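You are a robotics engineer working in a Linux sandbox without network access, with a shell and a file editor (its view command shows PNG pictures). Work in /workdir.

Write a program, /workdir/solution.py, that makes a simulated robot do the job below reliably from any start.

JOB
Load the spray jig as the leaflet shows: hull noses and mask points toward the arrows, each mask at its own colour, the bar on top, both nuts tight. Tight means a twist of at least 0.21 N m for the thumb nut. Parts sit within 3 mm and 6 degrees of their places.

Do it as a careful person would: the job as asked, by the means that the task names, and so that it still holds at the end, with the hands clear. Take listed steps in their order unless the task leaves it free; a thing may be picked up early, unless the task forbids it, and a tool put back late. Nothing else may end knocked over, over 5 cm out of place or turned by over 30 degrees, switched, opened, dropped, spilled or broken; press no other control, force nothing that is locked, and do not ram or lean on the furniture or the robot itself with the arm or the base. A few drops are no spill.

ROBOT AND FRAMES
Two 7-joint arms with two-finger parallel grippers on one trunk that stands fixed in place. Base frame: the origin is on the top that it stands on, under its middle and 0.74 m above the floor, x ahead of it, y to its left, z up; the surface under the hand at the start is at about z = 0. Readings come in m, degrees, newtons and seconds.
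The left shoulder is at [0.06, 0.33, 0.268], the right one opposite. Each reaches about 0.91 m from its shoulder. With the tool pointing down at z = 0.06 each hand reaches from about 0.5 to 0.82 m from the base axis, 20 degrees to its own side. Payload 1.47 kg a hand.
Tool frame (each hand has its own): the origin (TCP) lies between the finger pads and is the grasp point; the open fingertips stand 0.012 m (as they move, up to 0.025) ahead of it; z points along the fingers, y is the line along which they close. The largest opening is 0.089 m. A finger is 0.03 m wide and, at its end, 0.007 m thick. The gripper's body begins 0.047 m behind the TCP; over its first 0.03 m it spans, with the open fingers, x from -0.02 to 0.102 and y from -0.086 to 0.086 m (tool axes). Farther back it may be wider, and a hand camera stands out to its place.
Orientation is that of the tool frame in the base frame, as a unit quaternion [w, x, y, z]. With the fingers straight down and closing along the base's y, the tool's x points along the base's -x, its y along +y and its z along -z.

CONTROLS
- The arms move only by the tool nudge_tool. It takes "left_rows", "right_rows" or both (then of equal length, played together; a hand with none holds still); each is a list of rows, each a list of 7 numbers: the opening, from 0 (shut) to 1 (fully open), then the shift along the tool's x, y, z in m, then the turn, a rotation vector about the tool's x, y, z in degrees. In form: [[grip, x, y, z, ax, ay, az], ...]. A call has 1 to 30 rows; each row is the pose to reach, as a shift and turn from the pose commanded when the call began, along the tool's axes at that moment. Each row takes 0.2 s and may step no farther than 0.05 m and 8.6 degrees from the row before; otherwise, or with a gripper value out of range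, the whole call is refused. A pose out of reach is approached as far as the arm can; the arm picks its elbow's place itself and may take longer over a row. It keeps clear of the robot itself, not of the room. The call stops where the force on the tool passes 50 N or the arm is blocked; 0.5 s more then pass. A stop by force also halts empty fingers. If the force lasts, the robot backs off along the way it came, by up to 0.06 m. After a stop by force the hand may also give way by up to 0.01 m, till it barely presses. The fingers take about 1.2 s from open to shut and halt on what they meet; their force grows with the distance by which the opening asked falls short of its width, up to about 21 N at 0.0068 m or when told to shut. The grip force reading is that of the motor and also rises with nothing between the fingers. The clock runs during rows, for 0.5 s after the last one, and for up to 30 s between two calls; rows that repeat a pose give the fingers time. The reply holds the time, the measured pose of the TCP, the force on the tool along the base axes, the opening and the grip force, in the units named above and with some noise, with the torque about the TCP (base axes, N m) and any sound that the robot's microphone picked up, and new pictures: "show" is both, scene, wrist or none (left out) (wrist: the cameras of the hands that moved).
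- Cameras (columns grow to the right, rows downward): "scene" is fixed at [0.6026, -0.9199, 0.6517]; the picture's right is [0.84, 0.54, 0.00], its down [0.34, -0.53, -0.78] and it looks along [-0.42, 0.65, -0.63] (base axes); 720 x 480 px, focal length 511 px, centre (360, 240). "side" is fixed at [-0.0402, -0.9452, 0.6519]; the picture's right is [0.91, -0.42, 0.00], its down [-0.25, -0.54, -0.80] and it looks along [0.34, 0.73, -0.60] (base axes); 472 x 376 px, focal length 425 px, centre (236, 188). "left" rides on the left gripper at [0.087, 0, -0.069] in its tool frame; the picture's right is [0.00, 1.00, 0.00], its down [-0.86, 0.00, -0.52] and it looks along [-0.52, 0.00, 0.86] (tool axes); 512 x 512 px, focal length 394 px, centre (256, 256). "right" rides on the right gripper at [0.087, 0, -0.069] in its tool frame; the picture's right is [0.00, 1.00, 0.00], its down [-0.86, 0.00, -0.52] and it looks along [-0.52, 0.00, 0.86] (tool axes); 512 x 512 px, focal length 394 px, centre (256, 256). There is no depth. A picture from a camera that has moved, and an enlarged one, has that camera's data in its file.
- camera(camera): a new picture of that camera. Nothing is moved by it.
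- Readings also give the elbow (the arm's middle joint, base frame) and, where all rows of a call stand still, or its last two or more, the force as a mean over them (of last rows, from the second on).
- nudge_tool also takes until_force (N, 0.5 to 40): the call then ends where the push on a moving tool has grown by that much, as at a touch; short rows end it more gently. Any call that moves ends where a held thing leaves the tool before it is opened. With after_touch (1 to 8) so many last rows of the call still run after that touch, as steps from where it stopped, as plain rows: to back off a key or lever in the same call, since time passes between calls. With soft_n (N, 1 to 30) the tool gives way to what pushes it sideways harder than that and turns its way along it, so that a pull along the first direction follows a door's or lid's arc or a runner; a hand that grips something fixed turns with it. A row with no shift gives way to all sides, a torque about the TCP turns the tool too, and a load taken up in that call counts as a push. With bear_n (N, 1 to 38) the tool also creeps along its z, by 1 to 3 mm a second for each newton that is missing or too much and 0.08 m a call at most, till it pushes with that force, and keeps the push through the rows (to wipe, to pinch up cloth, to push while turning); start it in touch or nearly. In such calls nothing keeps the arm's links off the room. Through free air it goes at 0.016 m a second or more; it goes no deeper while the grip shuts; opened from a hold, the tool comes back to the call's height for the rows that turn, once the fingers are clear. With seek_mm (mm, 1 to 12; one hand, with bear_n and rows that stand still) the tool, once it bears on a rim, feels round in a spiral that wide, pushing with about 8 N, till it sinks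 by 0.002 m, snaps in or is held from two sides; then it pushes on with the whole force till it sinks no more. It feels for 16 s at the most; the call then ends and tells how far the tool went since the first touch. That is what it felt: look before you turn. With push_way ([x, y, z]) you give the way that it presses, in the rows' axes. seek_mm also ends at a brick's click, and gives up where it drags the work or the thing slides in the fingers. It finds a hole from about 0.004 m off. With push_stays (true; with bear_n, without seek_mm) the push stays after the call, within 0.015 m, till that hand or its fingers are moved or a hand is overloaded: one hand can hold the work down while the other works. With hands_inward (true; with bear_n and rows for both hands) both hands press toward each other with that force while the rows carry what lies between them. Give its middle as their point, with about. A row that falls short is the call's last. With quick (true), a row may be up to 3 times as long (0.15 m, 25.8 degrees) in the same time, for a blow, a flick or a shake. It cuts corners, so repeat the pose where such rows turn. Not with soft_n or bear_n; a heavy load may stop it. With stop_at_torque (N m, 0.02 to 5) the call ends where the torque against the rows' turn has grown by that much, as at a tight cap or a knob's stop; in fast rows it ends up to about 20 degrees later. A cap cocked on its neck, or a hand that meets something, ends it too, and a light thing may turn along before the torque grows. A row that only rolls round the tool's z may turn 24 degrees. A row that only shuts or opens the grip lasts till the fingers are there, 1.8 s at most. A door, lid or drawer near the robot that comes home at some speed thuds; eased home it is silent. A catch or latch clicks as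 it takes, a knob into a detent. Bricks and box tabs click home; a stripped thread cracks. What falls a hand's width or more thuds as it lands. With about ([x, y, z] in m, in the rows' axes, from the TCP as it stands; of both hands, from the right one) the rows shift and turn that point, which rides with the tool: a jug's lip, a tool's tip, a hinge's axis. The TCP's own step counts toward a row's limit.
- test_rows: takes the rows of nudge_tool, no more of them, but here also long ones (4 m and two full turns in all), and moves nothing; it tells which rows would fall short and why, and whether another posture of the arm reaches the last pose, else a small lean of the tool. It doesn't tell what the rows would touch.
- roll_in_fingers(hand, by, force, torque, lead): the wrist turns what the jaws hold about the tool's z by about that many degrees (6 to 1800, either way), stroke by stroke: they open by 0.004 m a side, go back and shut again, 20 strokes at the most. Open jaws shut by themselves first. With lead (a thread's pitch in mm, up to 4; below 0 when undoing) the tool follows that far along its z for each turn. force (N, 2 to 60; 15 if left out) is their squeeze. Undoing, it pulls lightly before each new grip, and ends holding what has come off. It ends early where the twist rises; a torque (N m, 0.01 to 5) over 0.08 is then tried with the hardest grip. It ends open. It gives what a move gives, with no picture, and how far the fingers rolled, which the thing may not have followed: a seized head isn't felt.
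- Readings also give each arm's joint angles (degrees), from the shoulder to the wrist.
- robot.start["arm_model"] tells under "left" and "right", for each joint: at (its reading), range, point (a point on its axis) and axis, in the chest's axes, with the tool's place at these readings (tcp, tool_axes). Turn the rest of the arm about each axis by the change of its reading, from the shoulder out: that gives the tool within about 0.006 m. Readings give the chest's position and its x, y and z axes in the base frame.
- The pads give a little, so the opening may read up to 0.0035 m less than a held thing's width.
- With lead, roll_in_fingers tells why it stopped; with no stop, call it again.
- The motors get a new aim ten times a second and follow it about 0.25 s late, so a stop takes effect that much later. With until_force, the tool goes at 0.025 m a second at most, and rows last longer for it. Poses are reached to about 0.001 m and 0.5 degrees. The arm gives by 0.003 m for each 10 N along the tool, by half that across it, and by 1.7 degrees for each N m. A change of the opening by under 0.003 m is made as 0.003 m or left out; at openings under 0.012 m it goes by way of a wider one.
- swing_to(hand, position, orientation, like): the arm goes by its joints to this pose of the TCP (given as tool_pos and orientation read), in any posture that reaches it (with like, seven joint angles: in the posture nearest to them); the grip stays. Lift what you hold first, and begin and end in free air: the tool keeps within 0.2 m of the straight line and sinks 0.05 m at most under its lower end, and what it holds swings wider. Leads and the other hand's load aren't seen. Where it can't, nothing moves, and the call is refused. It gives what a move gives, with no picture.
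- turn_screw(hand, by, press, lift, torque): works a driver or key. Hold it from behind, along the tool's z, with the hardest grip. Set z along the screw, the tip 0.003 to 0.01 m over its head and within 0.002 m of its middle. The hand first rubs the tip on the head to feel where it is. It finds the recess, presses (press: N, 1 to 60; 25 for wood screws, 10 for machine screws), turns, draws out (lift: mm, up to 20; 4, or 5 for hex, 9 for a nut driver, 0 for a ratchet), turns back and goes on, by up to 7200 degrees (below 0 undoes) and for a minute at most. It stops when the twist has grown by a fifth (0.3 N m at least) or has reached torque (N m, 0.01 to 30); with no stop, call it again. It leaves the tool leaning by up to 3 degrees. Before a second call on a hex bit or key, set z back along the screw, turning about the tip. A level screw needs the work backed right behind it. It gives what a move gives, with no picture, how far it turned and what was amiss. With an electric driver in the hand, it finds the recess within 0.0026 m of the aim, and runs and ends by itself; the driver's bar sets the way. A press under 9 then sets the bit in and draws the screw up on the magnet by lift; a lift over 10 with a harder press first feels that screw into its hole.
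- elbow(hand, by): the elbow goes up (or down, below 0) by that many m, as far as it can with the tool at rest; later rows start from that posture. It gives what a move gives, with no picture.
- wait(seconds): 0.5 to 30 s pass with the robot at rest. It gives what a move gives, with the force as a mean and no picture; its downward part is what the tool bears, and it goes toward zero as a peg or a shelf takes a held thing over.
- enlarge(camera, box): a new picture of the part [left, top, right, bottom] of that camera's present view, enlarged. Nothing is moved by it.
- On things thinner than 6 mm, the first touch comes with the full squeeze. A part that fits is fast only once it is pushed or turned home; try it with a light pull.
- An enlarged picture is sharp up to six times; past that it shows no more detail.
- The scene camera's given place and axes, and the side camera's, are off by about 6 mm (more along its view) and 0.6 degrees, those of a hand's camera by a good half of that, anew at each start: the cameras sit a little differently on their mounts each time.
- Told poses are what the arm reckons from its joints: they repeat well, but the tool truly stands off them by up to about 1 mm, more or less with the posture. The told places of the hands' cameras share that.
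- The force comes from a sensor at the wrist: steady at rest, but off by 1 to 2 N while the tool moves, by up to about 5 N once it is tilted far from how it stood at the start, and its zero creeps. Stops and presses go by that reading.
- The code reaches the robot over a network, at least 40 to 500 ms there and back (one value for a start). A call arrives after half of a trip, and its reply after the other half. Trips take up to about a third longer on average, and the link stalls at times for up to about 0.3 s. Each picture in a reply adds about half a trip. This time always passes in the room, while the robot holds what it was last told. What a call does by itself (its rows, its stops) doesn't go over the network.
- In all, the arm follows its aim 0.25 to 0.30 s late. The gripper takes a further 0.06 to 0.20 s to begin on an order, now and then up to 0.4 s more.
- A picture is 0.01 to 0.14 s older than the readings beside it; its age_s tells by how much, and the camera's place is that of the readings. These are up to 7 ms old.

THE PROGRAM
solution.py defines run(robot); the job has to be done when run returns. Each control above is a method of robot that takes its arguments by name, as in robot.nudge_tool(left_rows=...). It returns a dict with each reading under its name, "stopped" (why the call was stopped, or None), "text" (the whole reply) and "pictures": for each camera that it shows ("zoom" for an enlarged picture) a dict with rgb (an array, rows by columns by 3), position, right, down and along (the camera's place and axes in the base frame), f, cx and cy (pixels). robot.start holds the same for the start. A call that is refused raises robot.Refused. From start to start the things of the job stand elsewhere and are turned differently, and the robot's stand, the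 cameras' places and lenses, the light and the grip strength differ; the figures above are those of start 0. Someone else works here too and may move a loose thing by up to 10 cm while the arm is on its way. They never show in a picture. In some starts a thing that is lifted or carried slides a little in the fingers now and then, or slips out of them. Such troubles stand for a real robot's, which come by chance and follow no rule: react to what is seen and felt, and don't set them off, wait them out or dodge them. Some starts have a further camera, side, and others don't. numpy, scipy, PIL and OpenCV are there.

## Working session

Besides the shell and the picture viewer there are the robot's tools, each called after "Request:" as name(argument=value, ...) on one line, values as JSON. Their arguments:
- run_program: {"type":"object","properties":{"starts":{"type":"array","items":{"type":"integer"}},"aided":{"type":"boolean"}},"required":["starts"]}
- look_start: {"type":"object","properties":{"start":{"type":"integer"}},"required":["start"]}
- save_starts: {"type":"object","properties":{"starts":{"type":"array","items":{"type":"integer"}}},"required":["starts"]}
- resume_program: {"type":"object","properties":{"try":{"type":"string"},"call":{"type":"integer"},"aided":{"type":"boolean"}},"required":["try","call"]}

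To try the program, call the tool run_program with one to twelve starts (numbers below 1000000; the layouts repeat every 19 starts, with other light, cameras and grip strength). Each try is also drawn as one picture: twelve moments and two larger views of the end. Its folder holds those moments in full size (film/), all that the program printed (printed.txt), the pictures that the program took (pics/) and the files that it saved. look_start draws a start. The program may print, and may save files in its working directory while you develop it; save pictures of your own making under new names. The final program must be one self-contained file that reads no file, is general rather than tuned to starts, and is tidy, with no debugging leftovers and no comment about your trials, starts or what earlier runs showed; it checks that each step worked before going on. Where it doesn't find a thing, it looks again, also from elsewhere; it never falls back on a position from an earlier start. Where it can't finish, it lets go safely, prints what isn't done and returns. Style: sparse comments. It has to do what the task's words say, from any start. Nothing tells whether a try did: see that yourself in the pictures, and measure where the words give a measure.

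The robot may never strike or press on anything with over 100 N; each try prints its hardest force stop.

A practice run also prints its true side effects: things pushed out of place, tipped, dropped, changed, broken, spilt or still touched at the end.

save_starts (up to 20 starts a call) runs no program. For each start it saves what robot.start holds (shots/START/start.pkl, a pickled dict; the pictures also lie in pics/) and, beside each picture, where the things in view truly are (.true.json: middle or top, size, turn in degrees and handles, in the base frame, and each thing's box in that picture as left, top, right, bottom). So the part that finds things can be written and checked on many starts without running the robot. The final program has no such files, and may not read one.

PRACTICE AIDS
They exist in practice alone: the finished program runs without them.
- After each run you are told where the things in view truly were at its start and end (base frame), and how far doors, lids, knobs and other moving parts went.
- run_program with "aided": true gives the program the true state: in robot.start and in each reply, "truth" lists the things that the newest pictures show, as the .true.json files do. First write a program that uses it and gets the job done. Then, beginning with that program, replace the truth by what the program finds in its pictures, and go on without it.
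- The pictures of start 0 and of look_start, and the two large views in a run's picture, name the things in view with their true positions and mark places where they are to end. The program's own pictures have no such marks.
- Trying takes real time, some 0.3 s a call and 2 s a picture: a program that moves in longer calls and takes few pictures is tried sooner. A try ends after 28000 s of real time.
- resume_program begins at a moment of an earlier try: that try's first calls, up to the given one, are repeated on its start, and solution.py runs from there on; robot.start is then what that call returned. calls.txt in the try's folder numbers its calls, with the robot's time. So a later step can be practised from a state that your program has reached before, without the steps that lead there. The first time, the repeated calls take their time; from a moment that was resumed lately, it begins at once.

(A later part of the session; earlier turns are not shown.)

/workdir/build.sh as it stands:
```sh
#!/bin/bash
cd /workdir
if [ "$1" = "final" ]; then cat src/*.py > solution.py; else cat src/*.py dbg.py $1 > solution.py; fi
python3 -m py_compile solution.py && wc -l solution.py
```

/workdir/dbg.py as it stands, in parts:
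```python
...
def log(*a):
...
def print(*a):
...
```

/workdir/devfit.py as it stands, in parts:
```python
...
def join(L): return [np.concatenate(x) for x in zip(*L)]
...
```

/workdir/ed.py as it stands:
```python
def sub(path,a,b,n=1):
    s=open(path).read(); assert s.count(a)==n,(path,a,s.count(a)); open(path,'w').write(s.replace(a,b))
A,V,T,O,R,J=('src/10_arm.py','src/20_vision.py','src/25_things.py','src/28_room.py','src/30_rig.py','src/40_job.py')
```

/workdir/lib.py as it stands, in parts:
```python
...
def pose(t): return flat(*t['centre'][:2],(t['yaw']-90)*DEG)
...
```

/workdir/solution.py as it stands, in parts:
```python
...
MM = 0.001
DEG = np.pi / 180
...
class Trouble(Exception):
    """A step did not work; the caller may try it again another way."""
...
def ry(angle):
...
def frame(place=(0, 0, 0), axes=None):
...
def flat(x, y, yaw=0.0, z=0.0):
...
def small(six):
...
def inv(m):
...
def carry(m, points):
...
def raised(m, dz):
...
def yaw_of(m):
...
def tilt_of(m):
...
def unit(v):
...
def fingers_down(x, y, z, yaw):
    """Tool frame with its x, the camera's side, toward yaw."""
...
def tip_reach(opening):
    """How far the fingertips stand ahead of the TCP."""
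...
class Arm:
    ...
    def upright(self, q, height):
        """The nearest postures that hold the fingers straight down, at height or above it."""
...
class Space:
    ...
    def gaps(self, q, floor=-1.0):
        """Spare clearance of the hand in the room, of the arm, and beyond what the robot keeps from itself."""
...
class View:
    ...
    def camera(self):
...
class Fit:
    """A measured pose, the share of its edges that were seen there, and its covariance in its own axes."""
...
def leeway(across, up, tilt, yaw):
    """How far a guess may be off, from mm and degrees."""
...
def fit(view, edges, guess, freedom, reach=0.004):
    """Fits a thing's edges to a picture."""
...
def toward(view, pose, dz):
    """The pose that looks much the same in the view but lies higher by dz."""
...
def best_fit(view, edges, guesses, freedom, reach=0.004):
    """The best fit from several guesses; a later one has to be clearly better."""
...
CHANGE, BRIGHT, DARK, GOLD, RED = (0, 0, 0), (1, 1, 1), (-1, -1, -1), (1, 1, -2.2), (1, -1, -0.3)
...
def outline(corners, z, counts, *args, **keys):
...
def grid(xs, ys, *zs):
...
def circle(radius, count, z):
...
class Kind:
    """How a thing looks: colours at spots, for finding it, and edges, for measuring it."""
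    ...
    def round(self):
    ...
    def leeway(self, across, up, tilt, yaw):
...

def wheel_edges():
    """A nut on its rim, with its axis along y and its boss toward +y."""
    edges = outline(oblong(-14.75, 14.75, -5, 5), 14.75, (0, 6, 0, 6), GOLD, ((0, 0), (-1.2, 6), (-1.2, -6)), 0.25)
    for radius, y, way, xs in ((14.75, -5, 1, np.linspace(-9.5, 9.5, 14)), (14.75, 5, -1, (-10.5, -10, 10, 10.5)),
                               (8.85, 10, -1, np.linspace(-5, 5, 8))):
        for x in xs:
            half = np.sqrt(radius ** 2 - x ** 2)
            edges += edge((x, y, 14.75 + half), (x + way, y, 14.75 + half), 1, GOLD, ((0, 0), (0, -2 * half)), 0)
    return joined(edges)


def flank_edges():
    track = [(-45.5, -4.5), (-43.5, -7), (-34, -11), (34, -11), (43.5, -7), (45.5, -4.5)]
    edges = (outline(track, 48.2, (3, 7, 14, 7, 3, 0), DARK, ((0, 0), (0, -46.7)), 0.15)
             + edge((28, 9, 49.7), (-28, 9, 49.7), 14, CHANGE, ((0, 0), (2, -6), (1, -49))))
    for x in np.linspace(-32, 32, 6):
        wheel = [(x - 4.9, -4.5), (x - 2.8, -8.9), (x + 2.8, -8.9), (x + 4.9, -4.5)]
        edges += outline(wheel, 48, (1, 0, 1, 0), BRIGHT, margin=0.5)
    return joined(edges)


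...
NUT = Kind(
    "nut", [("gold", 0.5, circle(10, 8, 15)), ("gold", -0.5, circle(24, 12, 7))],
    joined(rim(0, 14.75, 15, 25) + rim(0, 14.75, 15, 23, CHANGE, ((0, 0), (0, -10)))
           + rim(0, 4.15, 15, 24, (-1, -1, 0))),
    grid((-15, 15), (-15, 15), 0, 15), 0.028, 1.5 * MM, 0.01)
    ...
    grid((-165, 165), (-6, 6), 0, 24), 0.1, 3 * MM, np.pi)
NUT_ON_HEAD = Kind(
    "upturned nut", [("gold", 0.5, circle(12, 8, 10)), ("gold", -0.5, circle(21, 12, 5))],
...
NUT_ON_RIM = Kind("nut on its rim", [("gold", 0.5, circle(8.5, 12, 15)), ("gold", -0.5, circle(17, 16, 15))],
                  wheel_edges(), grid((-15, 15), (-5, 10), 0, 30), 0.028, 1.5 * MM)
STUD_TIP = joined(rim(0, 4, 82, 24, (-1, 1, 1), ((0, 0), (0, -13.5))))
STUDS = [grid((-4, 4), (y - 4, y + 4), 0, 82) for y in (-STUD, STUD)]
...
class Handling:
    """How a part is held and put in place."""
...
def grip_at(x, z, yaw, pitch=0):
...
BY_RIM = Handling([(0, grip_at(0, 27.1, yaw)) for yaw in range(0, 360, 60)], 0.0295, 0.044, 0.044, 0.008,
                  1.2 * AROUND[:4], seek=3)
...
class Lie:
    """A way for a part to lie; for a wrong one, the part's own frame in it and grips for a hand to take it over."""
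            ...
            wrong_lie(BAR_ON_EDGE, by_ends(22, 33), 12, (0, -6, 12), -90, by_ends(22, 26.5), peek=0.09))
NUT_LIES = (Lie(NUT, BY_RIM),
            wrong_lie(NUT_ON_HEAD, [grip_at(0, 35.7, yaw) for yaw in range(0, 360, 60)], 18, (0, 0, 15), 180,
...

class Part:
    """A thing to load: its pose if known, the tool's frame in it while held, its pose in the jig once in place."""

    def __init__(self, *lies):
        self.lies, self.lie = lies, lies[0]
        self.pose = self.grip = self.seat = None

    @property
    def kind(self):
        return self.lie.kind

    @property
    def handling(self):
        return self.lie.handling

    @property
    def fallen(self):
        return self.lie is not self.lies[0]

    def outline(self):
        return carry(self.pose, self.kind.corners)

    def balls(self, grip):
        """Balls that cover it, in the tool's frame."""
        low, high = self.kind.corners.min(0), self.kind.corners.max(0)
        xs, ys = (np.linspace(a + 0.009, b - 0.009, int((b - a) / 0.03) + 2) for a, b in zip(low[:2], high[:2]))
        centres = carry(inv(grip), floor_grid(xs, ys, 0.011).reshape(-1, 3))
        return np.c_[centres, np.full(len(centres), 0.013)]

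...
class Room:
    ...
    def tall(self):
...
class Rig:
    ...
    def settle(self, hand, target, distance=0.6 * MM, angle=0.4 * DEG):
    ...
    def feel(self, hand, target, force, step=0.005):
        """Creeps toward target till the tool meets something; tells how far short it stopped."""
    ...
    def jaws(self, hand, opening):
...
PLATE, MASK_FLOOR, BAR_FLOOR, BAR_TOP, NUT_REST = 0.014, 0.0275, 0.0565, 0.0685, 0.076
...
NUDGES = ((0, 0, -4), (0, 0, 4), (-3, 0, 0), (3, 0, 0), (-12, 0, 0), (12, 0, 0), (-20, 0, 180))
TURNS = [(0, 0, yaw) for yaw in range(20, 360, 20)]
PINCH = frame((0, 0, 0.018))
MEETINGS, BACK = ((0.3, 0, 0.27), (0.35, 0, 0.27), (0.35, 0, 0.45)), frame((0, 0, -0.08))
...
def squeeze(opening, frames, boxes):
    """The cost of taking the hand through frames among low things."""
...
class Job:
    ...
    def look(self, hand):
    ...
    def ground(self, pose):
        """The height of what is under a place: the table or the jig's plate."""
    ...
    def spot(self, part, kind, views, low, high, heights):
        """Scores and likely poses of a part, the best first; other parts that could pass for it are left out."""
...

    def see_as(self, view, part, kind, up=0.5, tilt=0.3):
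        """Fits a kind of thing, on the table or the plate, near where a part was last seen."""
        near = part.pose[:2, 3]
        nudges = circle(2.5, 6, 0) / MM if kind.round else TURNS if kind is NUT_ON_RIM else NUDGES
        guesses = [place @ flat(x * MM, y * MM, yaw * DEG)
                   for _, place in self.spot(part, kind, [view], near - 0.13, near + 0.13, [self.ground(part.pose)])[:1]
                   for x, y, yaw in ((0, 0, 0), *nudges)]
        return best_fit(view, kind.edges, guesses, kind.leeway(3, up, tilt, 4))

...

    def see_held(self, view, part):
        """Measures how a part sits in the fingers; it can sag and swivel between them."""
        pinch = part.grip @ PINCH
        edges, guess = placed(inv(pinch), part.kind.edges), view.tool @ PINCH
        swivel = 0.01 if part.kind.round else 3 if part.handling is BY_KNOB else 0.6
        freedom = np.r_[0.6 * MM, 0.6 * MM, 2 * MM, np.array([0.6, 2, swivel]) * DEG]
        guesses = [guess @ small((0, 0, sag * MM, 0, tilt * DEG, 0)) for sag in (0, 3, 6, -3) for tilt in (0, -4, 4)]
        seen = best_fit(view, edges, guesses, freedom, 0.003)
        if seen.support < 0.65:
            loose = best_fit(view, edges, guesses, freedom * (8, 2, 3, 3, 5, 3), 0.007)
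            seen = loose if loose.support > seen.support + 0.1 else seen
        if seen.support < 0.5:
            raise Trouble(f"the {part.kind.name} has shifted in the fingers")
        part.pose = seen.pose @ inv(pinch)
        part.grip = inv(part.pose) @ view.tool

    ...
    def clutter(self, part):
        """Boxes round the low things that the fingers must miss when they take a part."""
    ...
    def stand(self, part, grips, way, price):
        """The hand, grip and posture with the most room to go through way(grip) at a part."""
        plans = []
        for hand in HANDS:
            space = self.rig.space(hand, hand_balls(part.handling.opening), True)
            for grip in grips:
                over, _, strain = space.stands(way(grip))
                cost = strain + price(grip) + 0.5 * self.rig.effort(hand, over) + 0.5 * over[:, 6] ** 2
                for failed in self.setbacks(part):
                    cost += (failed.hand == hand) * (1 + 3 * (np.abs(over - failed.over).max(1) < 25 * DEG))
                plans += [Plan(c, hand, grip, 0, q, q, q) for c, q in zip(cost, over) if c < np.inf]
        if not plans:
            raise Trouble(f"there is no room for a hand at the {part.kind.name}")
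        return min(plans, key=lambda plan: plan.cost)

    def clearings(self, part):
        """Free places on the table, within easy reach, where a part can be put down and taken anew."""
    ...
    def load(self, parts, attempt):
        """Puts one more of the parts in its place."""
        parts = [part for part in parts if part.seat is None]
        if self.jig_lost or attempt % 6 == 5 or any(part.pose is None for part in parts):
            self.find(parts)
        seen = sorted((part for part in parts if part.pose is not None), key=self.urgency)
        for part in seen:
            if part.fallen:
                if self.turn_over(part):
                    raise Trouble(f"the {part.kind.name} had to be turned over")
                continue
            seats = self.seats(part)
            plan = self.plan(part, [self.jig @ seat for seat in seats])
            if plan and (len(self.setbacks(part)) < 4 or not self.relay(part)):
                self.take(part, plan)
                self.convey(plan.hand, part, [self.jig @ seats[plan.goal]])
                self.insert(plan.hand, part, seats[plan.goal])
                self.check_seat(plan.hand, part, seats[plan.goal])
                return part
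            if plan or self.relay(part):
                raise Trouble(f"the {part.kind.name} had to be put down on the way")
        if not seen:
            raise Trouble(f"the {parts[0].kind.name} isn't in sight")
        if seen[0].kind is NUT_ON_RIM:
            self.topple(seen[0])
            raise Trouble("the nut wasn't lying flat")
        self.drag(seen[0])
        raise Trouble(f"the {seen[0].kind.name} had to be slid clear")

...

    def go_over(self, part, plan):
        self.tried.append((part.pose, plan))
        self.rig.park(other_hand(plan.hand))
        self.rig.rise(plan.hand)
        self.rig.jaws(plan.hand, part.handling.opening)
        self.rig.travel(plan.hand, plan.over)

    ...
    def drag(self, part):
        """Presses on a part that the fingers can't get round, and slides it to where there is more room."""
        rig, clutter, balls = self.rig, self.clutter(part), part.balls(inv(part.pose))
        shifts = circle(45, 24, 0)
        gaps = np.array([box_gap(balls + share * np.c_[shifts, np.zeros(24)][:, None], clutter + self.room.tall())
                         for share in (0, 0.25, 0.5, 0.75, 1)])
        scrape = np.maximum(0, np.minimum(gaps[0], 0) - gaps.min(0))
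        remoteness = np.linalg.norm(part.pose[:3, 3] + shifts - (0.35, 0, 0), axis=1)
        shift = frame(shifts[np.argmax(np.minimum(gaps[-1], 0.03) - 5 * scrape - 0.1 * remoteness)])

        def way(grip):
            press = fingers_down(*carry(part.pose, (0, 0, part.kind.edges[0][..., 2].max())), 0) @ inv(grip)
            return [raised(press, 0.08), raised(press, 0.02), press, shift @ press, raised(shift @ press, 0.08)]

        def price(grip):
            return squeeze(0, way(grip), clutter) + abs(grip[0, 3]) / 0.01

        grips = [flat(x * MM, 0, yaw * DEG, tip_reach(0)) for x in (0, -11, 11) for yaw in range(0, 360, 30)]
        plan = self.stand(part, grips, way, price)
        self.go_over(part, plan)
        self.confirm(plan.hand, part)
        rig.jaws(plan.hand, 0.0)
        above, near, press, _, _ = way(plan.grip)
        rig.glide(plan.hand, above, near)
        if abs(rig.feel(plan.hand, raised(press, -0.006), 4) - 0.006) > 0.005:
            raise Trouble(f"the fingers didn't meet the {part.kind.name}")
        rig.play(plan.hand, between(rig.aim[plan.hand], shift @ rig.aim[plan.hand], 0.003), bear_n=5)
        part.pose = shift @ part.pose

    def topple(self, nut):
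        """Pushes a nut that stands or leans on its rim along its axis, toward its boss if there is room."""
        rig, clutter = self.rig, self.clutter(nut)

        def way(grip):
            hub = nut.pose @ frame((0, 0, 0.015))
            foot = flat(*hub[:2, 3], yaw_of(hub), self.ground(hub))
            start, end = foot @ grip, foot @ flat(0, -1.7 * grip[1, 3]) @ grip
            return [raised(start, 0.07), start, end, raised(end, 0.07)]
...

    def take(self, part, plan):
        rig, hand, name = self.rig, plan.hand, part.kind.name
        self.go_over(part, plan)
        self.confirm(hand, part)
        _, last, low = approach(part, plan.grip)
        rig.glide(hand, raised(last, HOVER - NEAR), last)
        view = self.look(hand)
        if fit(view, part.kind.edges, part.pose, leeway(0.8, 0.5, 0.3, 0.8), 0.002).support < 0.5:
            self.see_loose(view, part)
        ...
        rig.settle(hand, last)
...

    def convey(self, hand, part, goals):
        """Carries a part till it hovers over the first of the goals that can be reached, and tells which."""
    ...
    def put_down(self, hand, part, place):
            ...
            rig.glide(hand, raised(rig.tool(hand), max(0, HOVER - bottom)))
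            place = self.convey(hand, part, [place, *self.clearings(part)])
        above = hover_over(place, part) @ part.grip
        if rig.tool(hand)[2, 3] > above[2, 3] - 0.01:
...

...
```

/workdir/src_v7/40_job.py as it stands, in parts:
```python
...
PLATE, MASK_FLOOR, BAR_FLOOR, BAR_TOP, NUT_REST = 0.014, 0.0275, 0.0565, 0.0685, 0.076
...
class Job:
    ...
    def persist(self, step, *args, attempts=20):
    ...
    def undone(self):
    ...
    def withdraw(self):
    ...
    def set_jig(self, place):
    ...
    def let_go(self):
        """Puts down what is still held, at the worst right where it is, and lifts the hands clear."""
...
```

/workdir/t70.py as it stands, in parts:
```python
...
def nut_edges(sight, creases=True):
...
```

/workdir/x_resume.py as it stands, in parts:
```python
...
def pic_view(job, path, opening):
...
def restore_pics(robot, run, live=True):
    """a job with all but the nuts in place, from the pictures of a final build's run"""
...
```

View /workdir/v/t71.png

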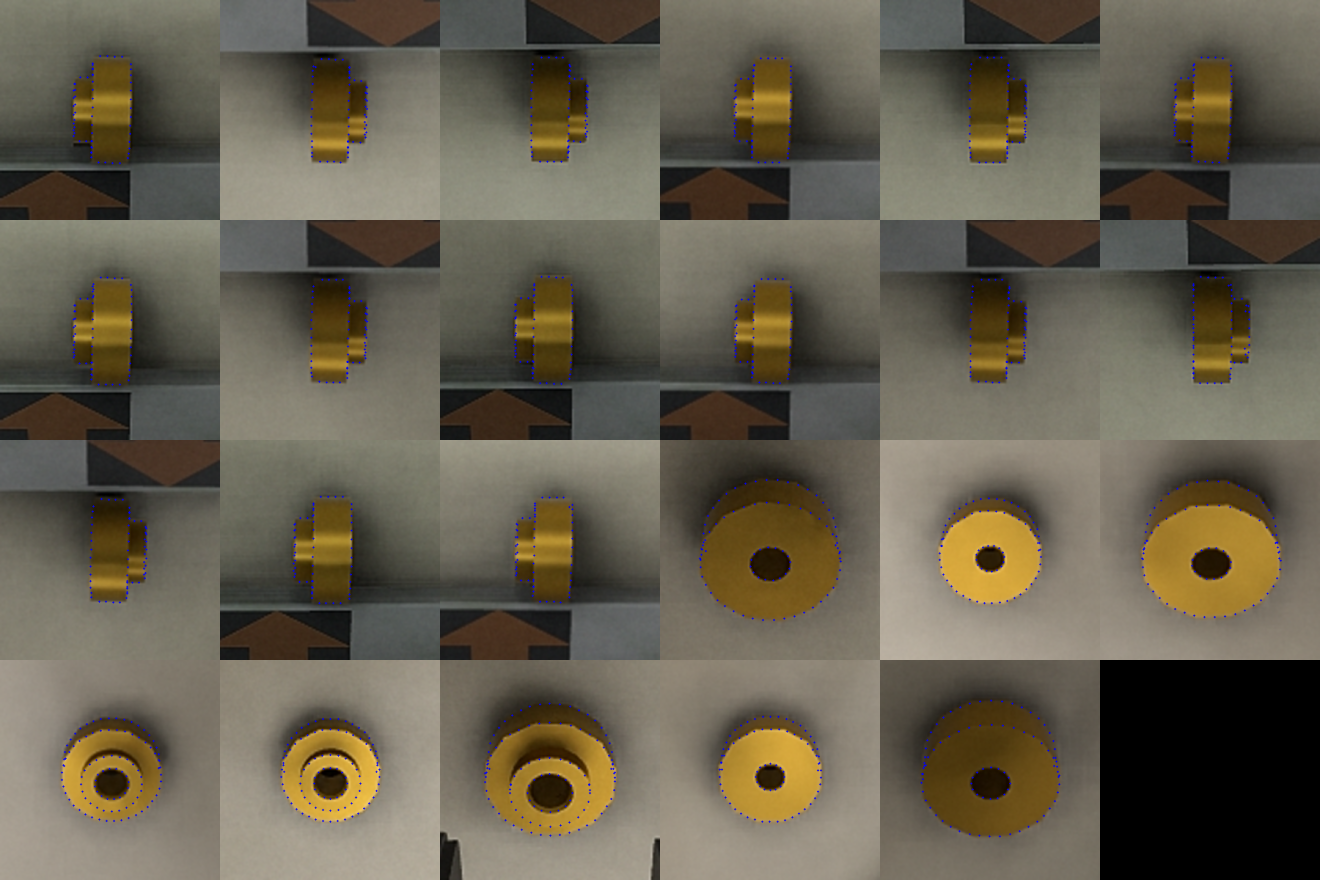

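```bash
cd /workdir && export OMP_NUM_THREADS=1 OPENBLAS_NUM_THREADS=1 && cat > e9.py <<'EOF'
from ed import *
import re
s = open(T).read()
a, b = s.index('def wheel_edges():'), s.index('def flank_edges():')
s = s[:a] + '''def nut_edges(sight):
    """The edges of a nut that show from the direction sight, about the middle of its head."""
    up = np.array([0, 0, 1.0])
    rings = ((14.75, 5, 1, 40), (14.75, -5, -1, 40), (8.85, -10, -1, 24), (4.15, 5, 1, 16), (4.9, -10, -1, 16))
    rows = [(radius * out + z * up, np.cross(up, out), out + face * up, radius > 5)
            for radius, z, face, count in rings for out in unit(circle(1, count, 0))]
    rows += [((14.75 if z > -5 else 8.85) * out + z * up, up, out, True)
             for z in (-8.5, -6.5, -3, -1, 1, 3) for out in unit(np.cross(sight + 1e-3, [up, -up]))]
    points, along, outward, outer = map(np.array, zip(*rows))
    x, y, z = ((points + 0.3 * outward)[:, None] + np.arange(-35, 35)[:, None] * sight).T
    blocked = (np.abs(z + 2.5) < 7.5) & (np.hypot(x, y) < np.where(z > -5, 14.75, 8.85))
    tint = np.where(outer[:, None], np.outer(~blocked.any(0), GOLD), (-1, -1, 0))
    shown = ~blocked[35:].any(0) & (np.abs(along @ sight) < 0.9) & (outer | (abs(sight[2]) > 0.25))
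    return [column[shown] for column in (np.repeat(points[:, None] * MM, 3, 1), along, outward, tint)]


''' + s[b:]
a, b = s.index('NUT_ON_HEAD = Kind('), s.index('STUD_TIP =')
s = s[:a] + '''TUMBLED_NUT = Kind(
    "tumbled nut", [("gold", 0.5, circle(8.5, 12, 15)), ("gold", -0.5, circle(17, 16, 15))], NUT.edges,
    np.vstack([circle(14.75, 16, 15), circle(14.75, 16, 5), circle(8.85, 16, 0)]), 0.028, 1.5 * MM, 0.01)
HUB = frame((0, 0, 0.01))
''' + s[b:]
a, b = s.index('NUT_LIES = ('), s.index('class Part:')
s = s[:a] + '''NUT_LIES = (Lie(NUT, BY_RIM), Lie(TUMBLED_NUT, Handling([], 0.0295, 0.042, 0.042)))


def fit_tumbled(view, place):
    """Fits a nut, at whatever tilt, that rests on a level place."""
    def refit(hub, reach):
        return fit(view, nut_edges(unit(carry(inv(hub), view.camera[:3, 3]))), hub, leeway(3, 3, 15, 0.01), reach)

    fits = []
    for tilt in np.linspace(0, np.pi, 9):
        tilted = frame(axes=ry(tilt))
        height = -carry(tilted @ inv(HUB), TUMBLED_NUT.corners)[:, 2].min()
        middle = toward(view, raised(place, 0.015), height - 0.015)
        fits += [refit(middle @ flat(0, 0, yaw) @ tilted, 0.004)
                 for yaw in np.arange(0, 2 * np.pi, 0.5 / max(np.sin(tilt), 0.05))]
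    fits.sort(key=lambda one: -one.support)
    best = max((refit(one.pose, 0.002) for one in fits[:8]), key=lambda one: one.support)
    return Fit(best.pose @ inv(HUB), best.support, None)


''' + s[b:]
open(T, 'w').write(s)

sub(J, '''TURNS = [(0, 0, yaw) for yaw in range(20, 360, 20)]
''', '''PITCHES = np.radians([-36, -24, -12, 0, 15, 30, 45])
BITES = list(product((0, 6, -6, 12, -12), (10, 6, 2)))
''')
s = open(J).read()
a, b = s.index('    def see_as(self'), s.index('    def see_held(')
s = s[:a] + '''    def nearby(self, view, part, kind, heights):
        near = part.pose[:2, 3]
        return [place for _, place in self.spot(part, kind, [view], near - 0.13, near + 0.13, heights)]

    def fit_level(self, view, part, kind):
        """Fits a kind of thing, on the table or the plate, near where a part was last seen."""
        nudges = circle(2.5, 6, 0) / MM if kind.round else NUDGES
        guesses = [place @ flat(x * MM, y * MM, yaw * DEG)
                   for place in self.nearby(view, part, kind, [self.ground(part.pose)])[:1]
                   for x, y, yaw in ((0, 0, 0), *nudges)]
        return best_fit(view, kind.edges, guesses, kind.leeway(3, 0.5, 0.3, 4))

    def fit_part(self, view, part):
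        """How a part lies, and its fit: flat on some side, or else leaning on something."""
        fits = {lie: self.fit_level(view, part, lie.kind) for lie in part.lies}
        likeliest = max(fits, key=lambda lie: fits[lie].support)
        lie = likeliest if fits[likeliest].support > 0.65 else part.lie
        seen = fits[lie]
        if seen.support < 0.78:
            guesses = [part.pose] + [place @ small(np.r_[0, 0, 0, tilt, 0] * 10 * DEG)
                                     for place in self.nearby(view, part, lie.kind, np.arange(6) * PLATE)[:3]
                                     for tilt in ((0, 0), (1, 0), (-1, 0), (0, 1), (0, -1))]
            loose = best_fit(view, lie.kind.edges, guesses, lie.kind.leeway(4, 6, 8, 5), 0.005)
            seen = loose if loose.support > seen.support + 0.1 else seen
        return lie, seen

    def fit_nut(self, view, nut):
        seen = self.fit_level(view, nut, NUT)
        for heights in ([self.ground(nut.pose)], np.arange(6) * PLATE):
            if seen.support < 0.88:
                for place in self.nearby(view, nut, TUMBLED_NUT, heights)[:len(heights)]:
                    loose = fit_tumbled(view, place)
                    seen = loose if loose.support > seen.support + 0.08 else seen
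        return nut.lies[seen.support > 0 and bool(tilt_of(seen.pose) > 8 * DEG)], seen

    def see_loose(self, view, part):
        """Measures a part near where it was last seen."""
        is_nut, last = part in self.nuts, part.pose
        part.lie, seen = (self.fit_nut if is_nut else self.fit_part)(view, part)
        kind = part.kind
        if seen.support < (0.65 if is_nut else 0.5):
            part.pose = None
            raise Trouble(f"the {kind.name} isn't where it was")
        part.pose = toward(view, seen.pose, max(0, -carry(seen.pose, kind.corners)[:, 2].min()))
        turn = yaw_of(inv(part.pose) @ last)
        part.pose = part.pose @ flat(0, 0, round(turn / kind.period) * kind.period)

''' + s[b:]
a, b = s.index('    def topple(self'), s.index('    def take(self')
s = s[:a] + '''    def pinches(self, nut):
        """Ways to pinch a nut across its head or by its faces: the cost, the tool's frame, its pitch to let go at."""
        hub, axis = (nut.pose @ HUB)[:3, 3], nut.pose[:3, 2]
        boxes, opening = self.clutter(nut) + self.room.tall(), nut.handling.opening
        floor, tip = carry(nut.pose, TUMBLED_NUT.corners)[:, 2].min(), tip_reach(nut.handling.width)
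        for yaw, pitch in product(np.arctan2(axis[1], axis[0]) + np.arange(0, 360, 15) * DEG, PITCHES):
            aim = fingers_down(*hub, yaw) @ frame(axes=ry(pitch))
            own = axis @ aim[:3, :3]
            skew = min(abs(own[1]), 0.5 * np.hypot(own[0], own[2])) / 0.1
            if skew > 2:
                continue
            # Let go at under 70 degrees a nut falls upright, at over 110 on its head.
            tilts = np.arccos(np.clip(-(ry(PITCHES) @ own)[:, 2], -1, 1)) / DEG
            outcomes = np.interp(tilts, (0, 45, 70, 100, 120, 180), (0, 1, 6, 8, 18, 20)) + np.abs(PITCHES)
            bites = [(abs(x) / 6 + (10 - depth) / 4, aim @ frame((x * MM, 0, depth * MM - tip))) for x, depth in BITES]
            bites = [(cost + squeeze(opening, [tool], boxes), tool) for cost, tool in bites
                     if carry(tool, grid((-15, 15), (0,), tip / MM))[:, 2].min() > floor + MM]
            cost, tool = min(bites, key=lambda bite: bite[0], default=(np.inf, None))
            if cost < np.inf:
                yield cost + skew + abs(pitch) + outcomes.min(), tool, PITCHES[outcomes.argmin()]

    def pluck(self, nut):
        """Takes up a nut however it lies, if it can, to be put down in the open and nearer to upright."""
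        rig, was_fallen = self.rig, nut.fallen
        perches = [grip_at(0, 130, yaw) @ flat(x * MM, y * MM)
                   for x, y in ((0, 0), (60, 0), (30, 60), (30, -60)) for yaw in range(0, 360, 30)]
        plan = self.stand(nut, perches, lambda perch: [frame(nut.pose[:3, 3]) @ perch],
                          lambda perch: np.hypot(*perch[:2, 3]) / 0.03)
        self.go_over(nut, plan)
        self.see_loose(self.look(plan.hand), nut)
        if was_fallen and not nut.fallen:
            return True
        plan = self.stand(nut, list(self.pinches(nut)), lambda pinch: [raised(pinch[1], z) for z in (0.105, 0.05, 0)],
                          lambda pinch: pinch[0])
        if plan is None:
            return False
        hand, (_, tool, pitch) = plan.hand, plan.grip
        self.go_over(nut, plan)
        rig.settle(hand, raised(tool, 0.035))
        if rig.feel(hand, tool, 4, 0.003) > 4 * MM:
            raise Trouble("the fingers didn't get down to the nut")
        if not 0.008 < rig.jaws(hand, 0.0) < 0.033:
            rig.jaws(hand, nut.handling.opening)
            raise Trouble("the fingers missed the nut")
        release, held = fingers_down(0, 0, 0, 0) @ frame(axes=ry(pitch)), inv(rig.tool(hand)) @ nut.pose
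        lowest = carry(release, np.vstack([carry(held, TUMBLED_NUT.corners), grid((-15, 15), (0,), 25)]))[:, 2].min()
        nut.lie = nut.lies[bool(tilt_of(release @ held) > 70 * DEG)]
        nut.grip = frame(-np.r_[(release @ held @ HUB)[:2, 3], lowest]) @ release
        self.held = (hand, nut, [*self.clearings(nut), flat(*nut.pose[:2, 3])][0])
        return True

''' + s[b:]
open(J, 'w').write(s)
sub(J, '''        if not plans:
            raise Trouble(f"there is no room for a hand at the {part.kind.name}")
        return min(plans, key=lambda plan: plan.cost)
''', '''        return min(plans, key=lambda plan: plan.cost, default=None)
''')
sub(J, '''    def go_over(self, part, plan):
''', '''    def go_over(self, part, plan):
        if plan is None:
            raise Trouble(f"there is no room for a hand at the {part.kind.name}")
''')
sub(J, '''        if seen[0].kind is NUT_ON_RIM:
            self.topple(seen[0])
            raise Trouble("the nut wasn't lying flat")
''', '''        if seen[0] in self.nuts and self.pluck(seen[0]):
            raise Trouble("the nut couldn't be taken as it lay")
''')
sub(J, '''            press = fingers_down(*carry(part.pose, (0, 0, part.kind.edges[0][..., 2].max())), 0) @ inv(grip)
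''', '''            press = fingers_down(*top, 0) @ inv(grip)
''')
sub(J, '''        shift = frame(shifts[np.argmax(np.minimum(gaps[-1], 0.03) - 5 * scrape - 0.1 * remoteness)])
''', '''        shift = frame(shifts[np.argmax(np.minimum(gaps[-1], 0.03) - 5 * scrape - 0.1 * remoteness)])
        top = carry(part.pose, (0, 0, part.kind.edges[0][..., 2].max()))
        if part.kind is TUMBLED_NUT:
            top = np.r_[(part.pose @ HUB)[:2, 3], part.outline()[:, 2].max()]
''')
sub(J, '''            place = self.convey(hand, part, [place, *self.clearings(part)])
''', '''            goals = sorted([place, *self.clearings(part)], key=lambda goal: np.isinf(
                squeeze(part.handling.opening, [goal @ part.grip], self.clutter(part))))
            place = self.convey(hand, part, goals)
''')
EOF
python3 e9.py && ./build.sh final && python3 lint.py; cp final_v3.py solution.py; cat > t72.py <<'EOF'
import time, pickle, glob
exec(''.join(open(f).read() for f in sorted(glob.glob('src/*.py')))); exec(open('x_resume.py').read())
np.set_printoptions(precision=1, suppress=True, linewidth=200)
for run, pics, at in (('069_start232', ('478_left', '487_left', '502_left', '530_left'), (.49, .37)), ('059_start219', ('622_left',), (.21, .05)), ('053_start205', ('406_left',), (.44, -.1))):
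    job = restore_pics(None, run, live=False); nut = job.nuts[0]
    for n in pics:
        v = pic_view(job, 'runs/%s/pics/%s.png' % (run, n), .044); nut.pose = flat(*at); t = time.time()
        job.see_loose(v, nut); t1 = time.time()
        P = list(job.pinches(nut)); t2 = time.time()
        plan = job.stand(nut, P, lambda pinch: [raised(pinch[1], z) for z in (0.105, 0.05, 0)], lambda p: p[0])
        print(run, n, nut.kind.name, (nut.pose @ HUB)[:3, 3] / MM, 'tilt %.0f' % (tilt_of(nut.pose) / DEG), len(P), 'pinches', '%.1f %.1f %.1f s' % (t1 - t, t2 - t1, time.time() - t2))
        if plan:
            c, tool, p = plan.grip; held = inv(tool) @ nut.pose
            print('    ', plan.hand, 'cost %.1f %.1f' % (plan.cost, c), 'yaw %.0f pitch %.0f' % (yaw_of(tool) / DEG, np.arcsin(tool[2, 0]) / DEG), 'hub in tool', (held @ HUB)[:3, 3] / MM, 'release %.0f' % (p / DEG), 'tilt then %.0f' % (tilt_of(fingers_down(0, 0, 0, 0) @ frame(axes=ry(p)) @ held) / DEG), plan.over / DEG)
EOF
python3 t72.py
```

```text
1999 solution.py
long []
unused []
[]
069_start232 478_left tumbled nut [492.3 382.5  15.4] tilt 64 7 pinches 1.3 0.2 0.2 s
     left cost 8.7 2.9 yaw 134 pitch -12 hub in tool [-0.  -0.  14.7] release 45 tilt then 7 [ 81.4  30.  -96.6 135.4  52.1  54.9  85. ]
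069_start232 487_left tumbled nut [492.2 372.6  13.1] tilt 33 2 pinches 1.5 0.5 0.0 s
     left cost 13.9 7.5 yaw 126 pitch -12 hub in tool [-12.    0.   18.7] release 15 tilt then 9 [ 80.1  34.1 -97.3 135.2  55.   59.9  75. ]
069_start232 502_left tumbled nut [493.3 372.9  13.1] tilt 31 8 pinches 1.6 0.6 0.3 s
     left cost 11.2 4.9 yaw 126 pitch 0 hub in tool [-12.   -0.   14.7] release 30 tilt then 1 [ 80.6  25.  -90.9 132.1  32.1  52.9  95. ]
069_start232 530_left tumbled nut [490.5 369.9  12.9] tilt 28 10 pinches 1.6 0.5 0.3 s
     left cost 10.9 4.6 yaw 143 pitch 0 hub in tool [-12.    0.   14.7] release 15 tilt then 13 [-51.9  43.8  69.3 103.1 135.  -66.4  -5. ]
059_start219 622_left tumbled nut [214.9  45.   14.9] tilt 91 45 pinches 1.4 0.7 2.0 s
     right cost 9.7 8.1 yaw 89 pitch -12 hub in tool [12.   0.  22.7] release 45 tilt then 34 [-12.7  43.9  93.8 124.8 -45.   79.6  15. ]
053_start205 406_left tumbled nut [ 438.2 -105.2    5.1] tilt 179 165 pinches 1.5 0.4 6.7 s
     right cost 18.0 13.4 yaw 10 pitch -36 hub in tool [12.   0.  22.7] release 45 tilt then 100 [20.6 29.3  6.  93.5  6.9 92.  15. ]
```

```bash
cd /workdir && sed -n 60,120p dbg.py; cat > x1.py <<'EOF'
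def run(robot):
    job = restore_pics(robot, '069_start232')
    job.nuts[1].seat = flat(0, -.148, 0, BAR_TOP); job.set_jig(job.jig); job.tight = [job.nuts[1]]
    log('jig', job.jig[:3, 3] / MM, yaw_of(job.jig) / DEG)
    try: job.persist(job.fasten)
    except Trouble as t: print(t)
    job.let_go(); job.withdraw(); print(job.undone())
EOF
cat x_resume.py x1.py > x2.py; ./build.sh x2.py
```

```text
            mv = '' if before is None or after is None else 'moved %s %s' % (six_of(inv(before) @ after)[:3] / MM, six_of(inv(before) @ after)[3:] / DEG)
            log('      v%03d %s %s %.2f/%d %s %s' % (DBG['k'], name, nm, max(DBG['sup'] or [0]), len(DBG['sup']), mv, '' if after is None else truth_of((nm, after))))
    setattr(Job, name, w)
watched('see_jig', lambda s, v: ('jig', s.jig))
watched('see_stud', lambda s, v, x: ('jig', s.jig))
watched('see_loose', lambda s, v, p: (p.kind.name, p.pose))
watched('see_held', lambda s, v, p: (p.kind.name, v.tool @ inv(p.grip)))
watched('check_seat', lambda s, h, p, x: (p.kind.name, p.pose))
watched('see_nut', lambda s, h, p: (p.kind.name, p.pose))
def traced(cls, name, show=lambda r: ''):
    fn = getattr(cls, name)
    @functools.wraps(fn)
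    def w(self, *a, **k):
        rig = self.rig if cls is Job else self
        what = ' '.join(x.kind.name if isinstance(x, Part) else x if isinstance(x, str) else '' for x in a).strip()
        t0 = time.process_time()
        if cls is Job: log('#%d t=%.0f %s %s %s' % (DBG['n'], rig.state['t'], name, what, k or ''))
        r = fn(self, *a, **k)
        if show(r): log('   #%d %s -> %s (%.1fs)' % (DBG['n'], name, show(r), time.process_time() - t0))
        return r
    setattr(cls, name, w)
for n in ('survey', 'calibrate', 'load', 'take', 'convey', 'insert', 'tighten', 'find', 'relay', 'put_down', 'turn_over', 'drag'): traced(Job, n)
traced(Job, 'plan', lambda p: p and '%s %.1f grip %s yaw %.0f goal %d' % (p.hand, p.cost, p.grip[:3, 3] / MM, yaw_of(p.grip) / DEG, p.goal))
traced(Rig, 'roll', lambda r: 'left %s right %s' % (np.round(r['left_joint angles']), np.round(r['right_joint angles'])))
traced(Rig, 'seek', lambda r: '%.1f mm' % (r / MM))
traced(Rig, 'feel', lambda r: '%.1f mm' % (r / MM))

_swing0 = Rig.swing
def _swing1(self, hand, q):
    a = self.joints(hand)
    try: _swing0(self, hand, q)
    finally:
        if np.abs(q - self.joints(hand)).max() > 10 * DEG: log('   #%d POSTURE %s from %s asked %s got %s' % (DBG['n'], hand, np.degrees(a).round(), np.degrees(q).round(), np.degrees(self.joints(hand)).round()))
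Rig.swing = _swing1
2151 solution.py
```

Request:
resume_program(try="069_start232", call=366, aided=true)

```text
start 232: the program ran to its end; ended at 2020 s after 576 calls; force stops 0; side effects: none; picture: runs/070_start232/film.png
truly, at the start (base frame, m): spray jig middle [0.312, 0.18, 0.041], turned -90.0 degrees; plain sand casting middle [0.302, 0.429, 0.011], turned -79.0 degrees; green spray mask middle [0.176, -0.251, 0.015], turned 41.0 degrees; plain sand casting middle [0.306, 0.515, 0.011], turned -103.0 degrees; brown spray mask middle [0.192, -0.056, 0.015], turned -82.0 degrees; plain sand casting middle [0.261, 0.667, 0.011], turned 10.0 degrees; white spray mask middle [0.331, -0.154, 0.015], turned 92.0 degrees; clamp bar middle [0.44, 0.129, 0.006], turned -92.0 degrees; thumb nut middle [0.447, 0.397, 0.008], turned -105.0 degrees; thumb nut middle [0.29, -0.051, 0.008], turned -164.0 degrees; spray jig leaflet middle [0.594, 0.166, 0.133], turned -88.0 degrees; green paint jar middle [0.656, -0.14, 0.036], turned -102.0 degrees; brown paint jar middle [0.668, -0.215, 0.036], turned -88.0 degrees; white paint jar middle [0.656, -0.29, 0.036], turned -74.0 degrees
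truly, at the end (base frame, m): spray jig middle [0.299, 0.164, 0.041], turned -95.0 degrees; plain sand casting middle [0.308, 0.163, 0.025], turned -95.0 degrees; green spray mask middle [0.311, 0.253, 0.042], turned -95.0 degrees; plain sand casting middle [0.314, 0.253, 0.025], turned -95.0 degrees; brown spray mask middle [0.305, 0.164, 0.042], turned -95.0 degrees; plain sand casting middle [0.302, 0.073, 0.025], turned -94.0 degrees; white spray mask middle [0.298, 0.073, 0.042], turned -94.0 degrees; clamp bar middle [0.304, 0.162, 0.063], turned -95.0 degrees; thumb nut middle [0.545, 0.201, 0.015], turned -15.0 degrees; thumb nut middle [0.292, 0.016, 0.076], turned 176.0 degrees
fasten: the nut couldn't be taken as it lay
letting go: no way to carry the nut
letting go: no way to carry the nut
letting go: stopped in row 8 (left hand): the arm was blocked; the commanded pose is now the measured one
letting go: the left hand fell short
fasten: the nut isn't where it was
fasten: the tumbled nut isn't where it was
fasten: the nut isn't where it was
fasten: the nut couldn't be taken as it lay
letting go: the left hand fell short
letting go: stopped in row 2 (left hand): the held thing left the tool; the commanded pose is now the measured one
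fasten: the nut isn't where it was
fasten: the tumbled nut isn't where it was
fasten: the nut isn't where it was
fasten: the nut couldn't be taken as it lay
letting go: stopped in row 3 (right hand): the held thing left the tool; the commanded pose is now the measured one
fasten: the nut isn't where it was
fasten: the nut couldn't be taken as it lay
letting go: stopped in row 3 (left hand): the held thing left the tool; the commanded pose is now the measured one
fasten: stopped (left hand): the held thing left the tool; the commanded pose is now the measured one
fasten: the tumbled nut isn't where it was
fasten: the nut couldn't be taken as it lay
letting go: stopped in row 3 (right hand): the held thing left the tool; the commanded pose is now the measured one
fasten: the nut isn't where it was
fasten: the nut couldn't be taken as it lay
letting go: stopped in row 3 (right hand): the held thing left the tool; the commanded pose is now the measured one
fasten: the tumbled nut isn't where it was
fasten: the nut lies otherwise than planned for
fasten: stopped in row 5 (left hand): the held thing left the tool; the commanded pose is now the measured one
fasten: the tumbled nut isn't where it was
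fasten failed 20 times
['tumbled nut not in place']
```

```bash
cd /workdir && cut -c1-230 runs/070_start232/log.txt | head -120
```

```text
jig [316.1 180.3   0. ] 179.9530879406071
#0 t=764 load  
#0 t=764 find  
#16 t=801 plan nut 
#16 t=801 relay nut 
#16 t=801 plan nut 
   #18 POSTURE left from [  6.   5. -33.  95. -17.  55.  40.] asked [-60.   2.  54. 133.  -2.  46.  25.] got [-42.   1.  36. 134.  -1.  46.  24.]
      v007 see_loose tumbled nut 0.89/82 moved [ 8.3 -3.6 12.4] [-54.3 -34.2  18.6] 
   #31 feel -> 0.4 mm (0.0s)
>>> fasten: the nut couldn't be taken as it lay
#32 t=833 put_down left nut 
#34 t=836 convey left nut 
>>> letting go: no way to carry the nut
#34 t=836 put_down left nut 
#36 t=838 convey left nut 
>>> letting go: no way to carry the nut
#36 t=838 put_down left nut 
   #38 t=842 nudge_tool: left hand out of reach, approached as far as the arm can: row 8 (row 8: joint 5, 6 at its end (1 is at the shoulder); short by 0.004 m and 4.0 degrees) | the left forearm leant on something, up to 40 N | h
>>> letting go: stopped in row 8 (left hand): the arm was blocked; the commanded pose is now the measured one
#38 t=842 put_down left nut 
   #39 t=843 nudge_tool: hardest press of base, trunk or arm so far: 32 N | stops so far: 1
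   #40 t=844 nudge_tool: left hand out of reach, approached as far as the arm can: row 2 (row 2: joint 5, 6 at its end (1 is at the shoulder); short by 0.007 m and 5.0 degrees) | the left forearm leant on something, up to 37 N | h
>>> letting go: the left hand fell short
#40 t=844 load  
#40 t=844 plan nut 
#40 t=844 relay nut 
#40 t=844 plan nut 
   #41 t=847 nudge_tool: heard: thud | hardest press of base, trunk or arm so far: 36 N | stops so far: 1
   #42 t=850 swing_to: the left forearm leant on something, up to 6 N | hardest press of base, trunk or arm so far: 36 N | stops so far: 1
   #43 t=852 swing_to: hardest press of base, trunk or arm so far: 36 N | stops so far: 1
   #44 t=854 swing_to: hardest press of base, trunk or arm so far: 36 N | stops so far: 1
   #44 POSTURE left from [-44.   6.  25. 119.  37. -12. -37.] asked [-45.   2.  39. 131.  -1.  48. -35.] got [-28.   1.  22. 131.  -1.  48. -35.]
   #45 t=855 nudge_tool: hardest press of base, trunk or arm so far: 36 N | stops so far: 1
      v008 see_loose nut 0.00/0  
>>> fasten: the nut isn't where it was
#45 t=855 put_down left nut 
   #46 t=857 nudge_tool: hardest press of base, trunk or arm so far: 36 N | stops so far: 1
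#46 t=857 load  
#46 t=857 find  
   #47 t=859 swing_to: hardest press of base, trunk or arm so far: 36 N | stops so far: 1
   #48 t=862 nudge_tool: hardest press of base, trunk or arm so far: 36 N | stops so far: 1
   #49 t=862 nudge_tool: hardest press of base, trunk or arm so far: 36 N | stops so far: 1
   #50 t=864 nudge_tool: hardest press of base, trunk or arm so far: 36 N | stops so far: 1
   #51 t=865 nudge_tool: hardest press of base, trunk or arm so far: 36 N | stops so far: 1
   #52 t=868 nudge_tool: hardest press of base, trunk or arm so far: 36 N | stops so far: 1
   #53 t=868 nudge_tool: hardest press of base, trunk or arm so far: 36 N | stops so far: 1
   #54 t=871 nudge_tool: hardest press of base, trunk or arm so far: 36 N | stops so far: 1
   #55 t=872 nudge_tool: hardest press of base, trunk or arm so far: 36 N | stops so far: 1
   #56 t=876 nudge_tool: hardest press of base, trunk or arm so far: 36 N | stops so far: 1
   #57 t=878 swing_to: hardest press of base, trunk or arm so far: 36 N | stops so far: 1
   #58 t=880 swing_to: hardest press of base, trunk or arm so far: 36 N | stops so far: 1
   #59 t=881 nudge_tool: hardest press of base, trunk or arm so far: 36 N | stops so far: 1
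   #60 t=884 swing_to: hardest press of base, trunk or arm so far: 36 N | stops so far: 1
   #61 t=885 nudge_tool: hardest press of base, trunk or arm so far: 36 N | stops so far: 1
   #62 t=888 swing_to: hardest press of base, trunk or arm so far: 36 N | stops so far: 1
   #63 t=890 swing_to: hardest press of base, trunk or arm so far: 36 N | stops so far: 1
   #64 t=891 nudge_tool: hardest press of base, trunk or arm so far: 36 N | stops so far: 1
   #65 t=894 swing_to: hardest press of base, trunk or arm so far: 36 N | stops so far: 1
   #66 t=896 swing_to: hardest press of base, trunk or arm so far: 36 N | stops so far: 1
   #67 t=897 nudge_tool: hardest press of base, trunk or arm so far: 36 N | stops so far: 1
   #68 t=900 swing_to: hardest press of base, trunk or arm so far: 36 N | stops so far: 1
   #69 t=902 swing_to: hardest press of base, trunk or arm so far: 36 N | stops so far: 1
   #70 t=902 nudge_tool: hardest press of base, trunk or arm so far: 36 N | stops so far: 1
#70 t=902 plan nut 
#70 t=902 relay nut 
#70 t=902 plan nut 
   #71 t=907 swing_to: hardest press of base, trunk or arm so far: 36 N | stops so far: 1
   #72 t=909 swing_to: hardest press of base, trunk or arm so far: 36 N | stops so far: 1
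   #73 t=911 nudge_tool: hardest press of base, trunk or arm so far: 36 N | stops so far: 1
   #74 t=912 swing_to: hardest press of base, trunk or arm so far: 36 N | stops so far: 1
   #75 t=914 swing_to: hardest press of base, trunk or arm so far: 36 N | stops so far: 1
   #76 t=915 nudge_tool: hardest press of base, trunk or arm so far: 36 N | stops so far: 1
      v018 see_loose tumbled nut 0.37/75  
>>> fasten: the tumbled nut isn't where it was
#76 t=915 load  
#76 t=915 find  
   #77 t=920 swing_to: hardest press of base, trunk or arm so far: 36 N | stops so far: 1
   #78 t=921 swing_to: hardest press of base, trunk or arm so far: 36 N | stops so far: 1
   #79 t=922 nudge_tool: hardest press of base, trunk or arm so far: 36 N | stops so far: 1
   #80 t=924 nudge_tool: hardest press of base, trunk or arm so far: 36 N | stops so far: 1
   #81 t=925 nudge_tool: hardest press of base, trunk or arm so far: 36 N | stops so far: 1
   #82 t=927 nudge_tool: hardest press of base, trunk or arm so far: 36 N | stops so far: 1
   #83 t=928 nudge_tool: hardest press of base, trunk or arm so far: 36 N | stops so far: 1
   #84 t=930 nudge_tool: hardest press of base, trunk or arm so far: 36 N | stops so far: 1
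   #85 t=931 nudge_tool: hardest press of base, trunk or arm so far: 36 N | stops so far: 1
   #86 t=936 nudge_tool: hardest press of base, trunk or arm so far: 36 N | stops so far: 1
   #87 t=938 swing_to: hardest press of base, trunk or arm so far: 36 N | stops so far: 1
   #88 t=940 swing_to: hardest press of base, trunk or arm so far: 36 N | stops so far: 1
   #89 t=940 nudge_tool: hardest press of base, trunk or arm so far: 36 N | stops so far: 1
   #90 t=944 swing_to: hardest press of base, trunk or arm so far: 36 N | stops so far: 1
   #91 t=944 nudge_tool: hardest press of base, trunk or arm so far: 36 N | stops so far: 1
   #92 t=947 swing_to: hardest press of base, trunk or arm so far: 36 N | stops so far: 1
   #93 t=949 swing_to: hardest press of base, trunk or arm so far: 36 N | stops so far: 1
   #94 t=950 nudge_tool: hardest press of base, trunk or arm so far: 36 N | stops so far: 1
   #95 t=953 swing_to: hardest press of base, trunk or arm so far: 36 N | stops so far: 1
   #96 t=954 swing_to: hardest press of base, trunk or arm so far: 36 N | stops so far: 1
   #97 t=955 nudge_tool: hardest press of base, trunk or arm so far: 36 N | stops so far: 1
   #98 t=958 swing_to: hardest press of base, trunk or arm so far: 36 N | stops so far: 1
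   #99 t=960 swing_to: hardest press of base, trunk or arm so far: 36 N | stops so far: 1
   #100 t=961 nudge_tool: hardest press of base, trunk or arm so far: 36 N | stops so far: 1
#100 t=961 plan nut 
#100 t=961 relay nut 
#100 t=961 plan nut 
   #101 t=964 nudge_tool: hardest press of base, trunk or arm so far: 36 N | stops so far: 1
   #102 t=966 swing_to: hardest press of base, trunk or arm so far: 36 N | stops so far: 1
   #103 t=968 swing_to: hardest press of base, trunk or arm so far: 36 N | stops so far: 1
   #104 t=969 nudge_tool: hardest press of base, trunk or arm so far: 36 N | stops so far: 1
      v028 see_loose nut 0.00/0  
>>> fasten: the nut isn't where it was
#104 t=969 load  
#104 t=969 find  
   #105 t=972 swing_to: hardest press of base, trunk or arm so far: 36 N | stops so far: 1
   #106 t=973 swing_to: hardest press of base, trunk or arm so far: 36 N | stops so far: 1
   #107 t=975 nudge_tool: hardest press of base, trunk or arm so far: 36 N | stops so far: 1
   #108 t=976 nudge_tool: hardest press of base, trunk or arm so far: 36 N | stops so far: 1
   #109 t=978 nudge_tool: hardest press of base, trunk or arm so far: 36 N | stops so far: 1
   #110 t=979 nudge_tool: hardest press of base, trunk or arm so far: 36 N | stops so far: 1
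   #111 t=981 nudge_tool: hardest press of base, trunk or arm so far: 36 N | stops so far: 1
   #112 t=982 nudge_tool: hardest press of base, trunk or arm so far: 36 N | stops so far: 1
   #113 t=984 nudge_tool: hardest press of base, trunk or arm so far: 36 N | stops so far: 1
```

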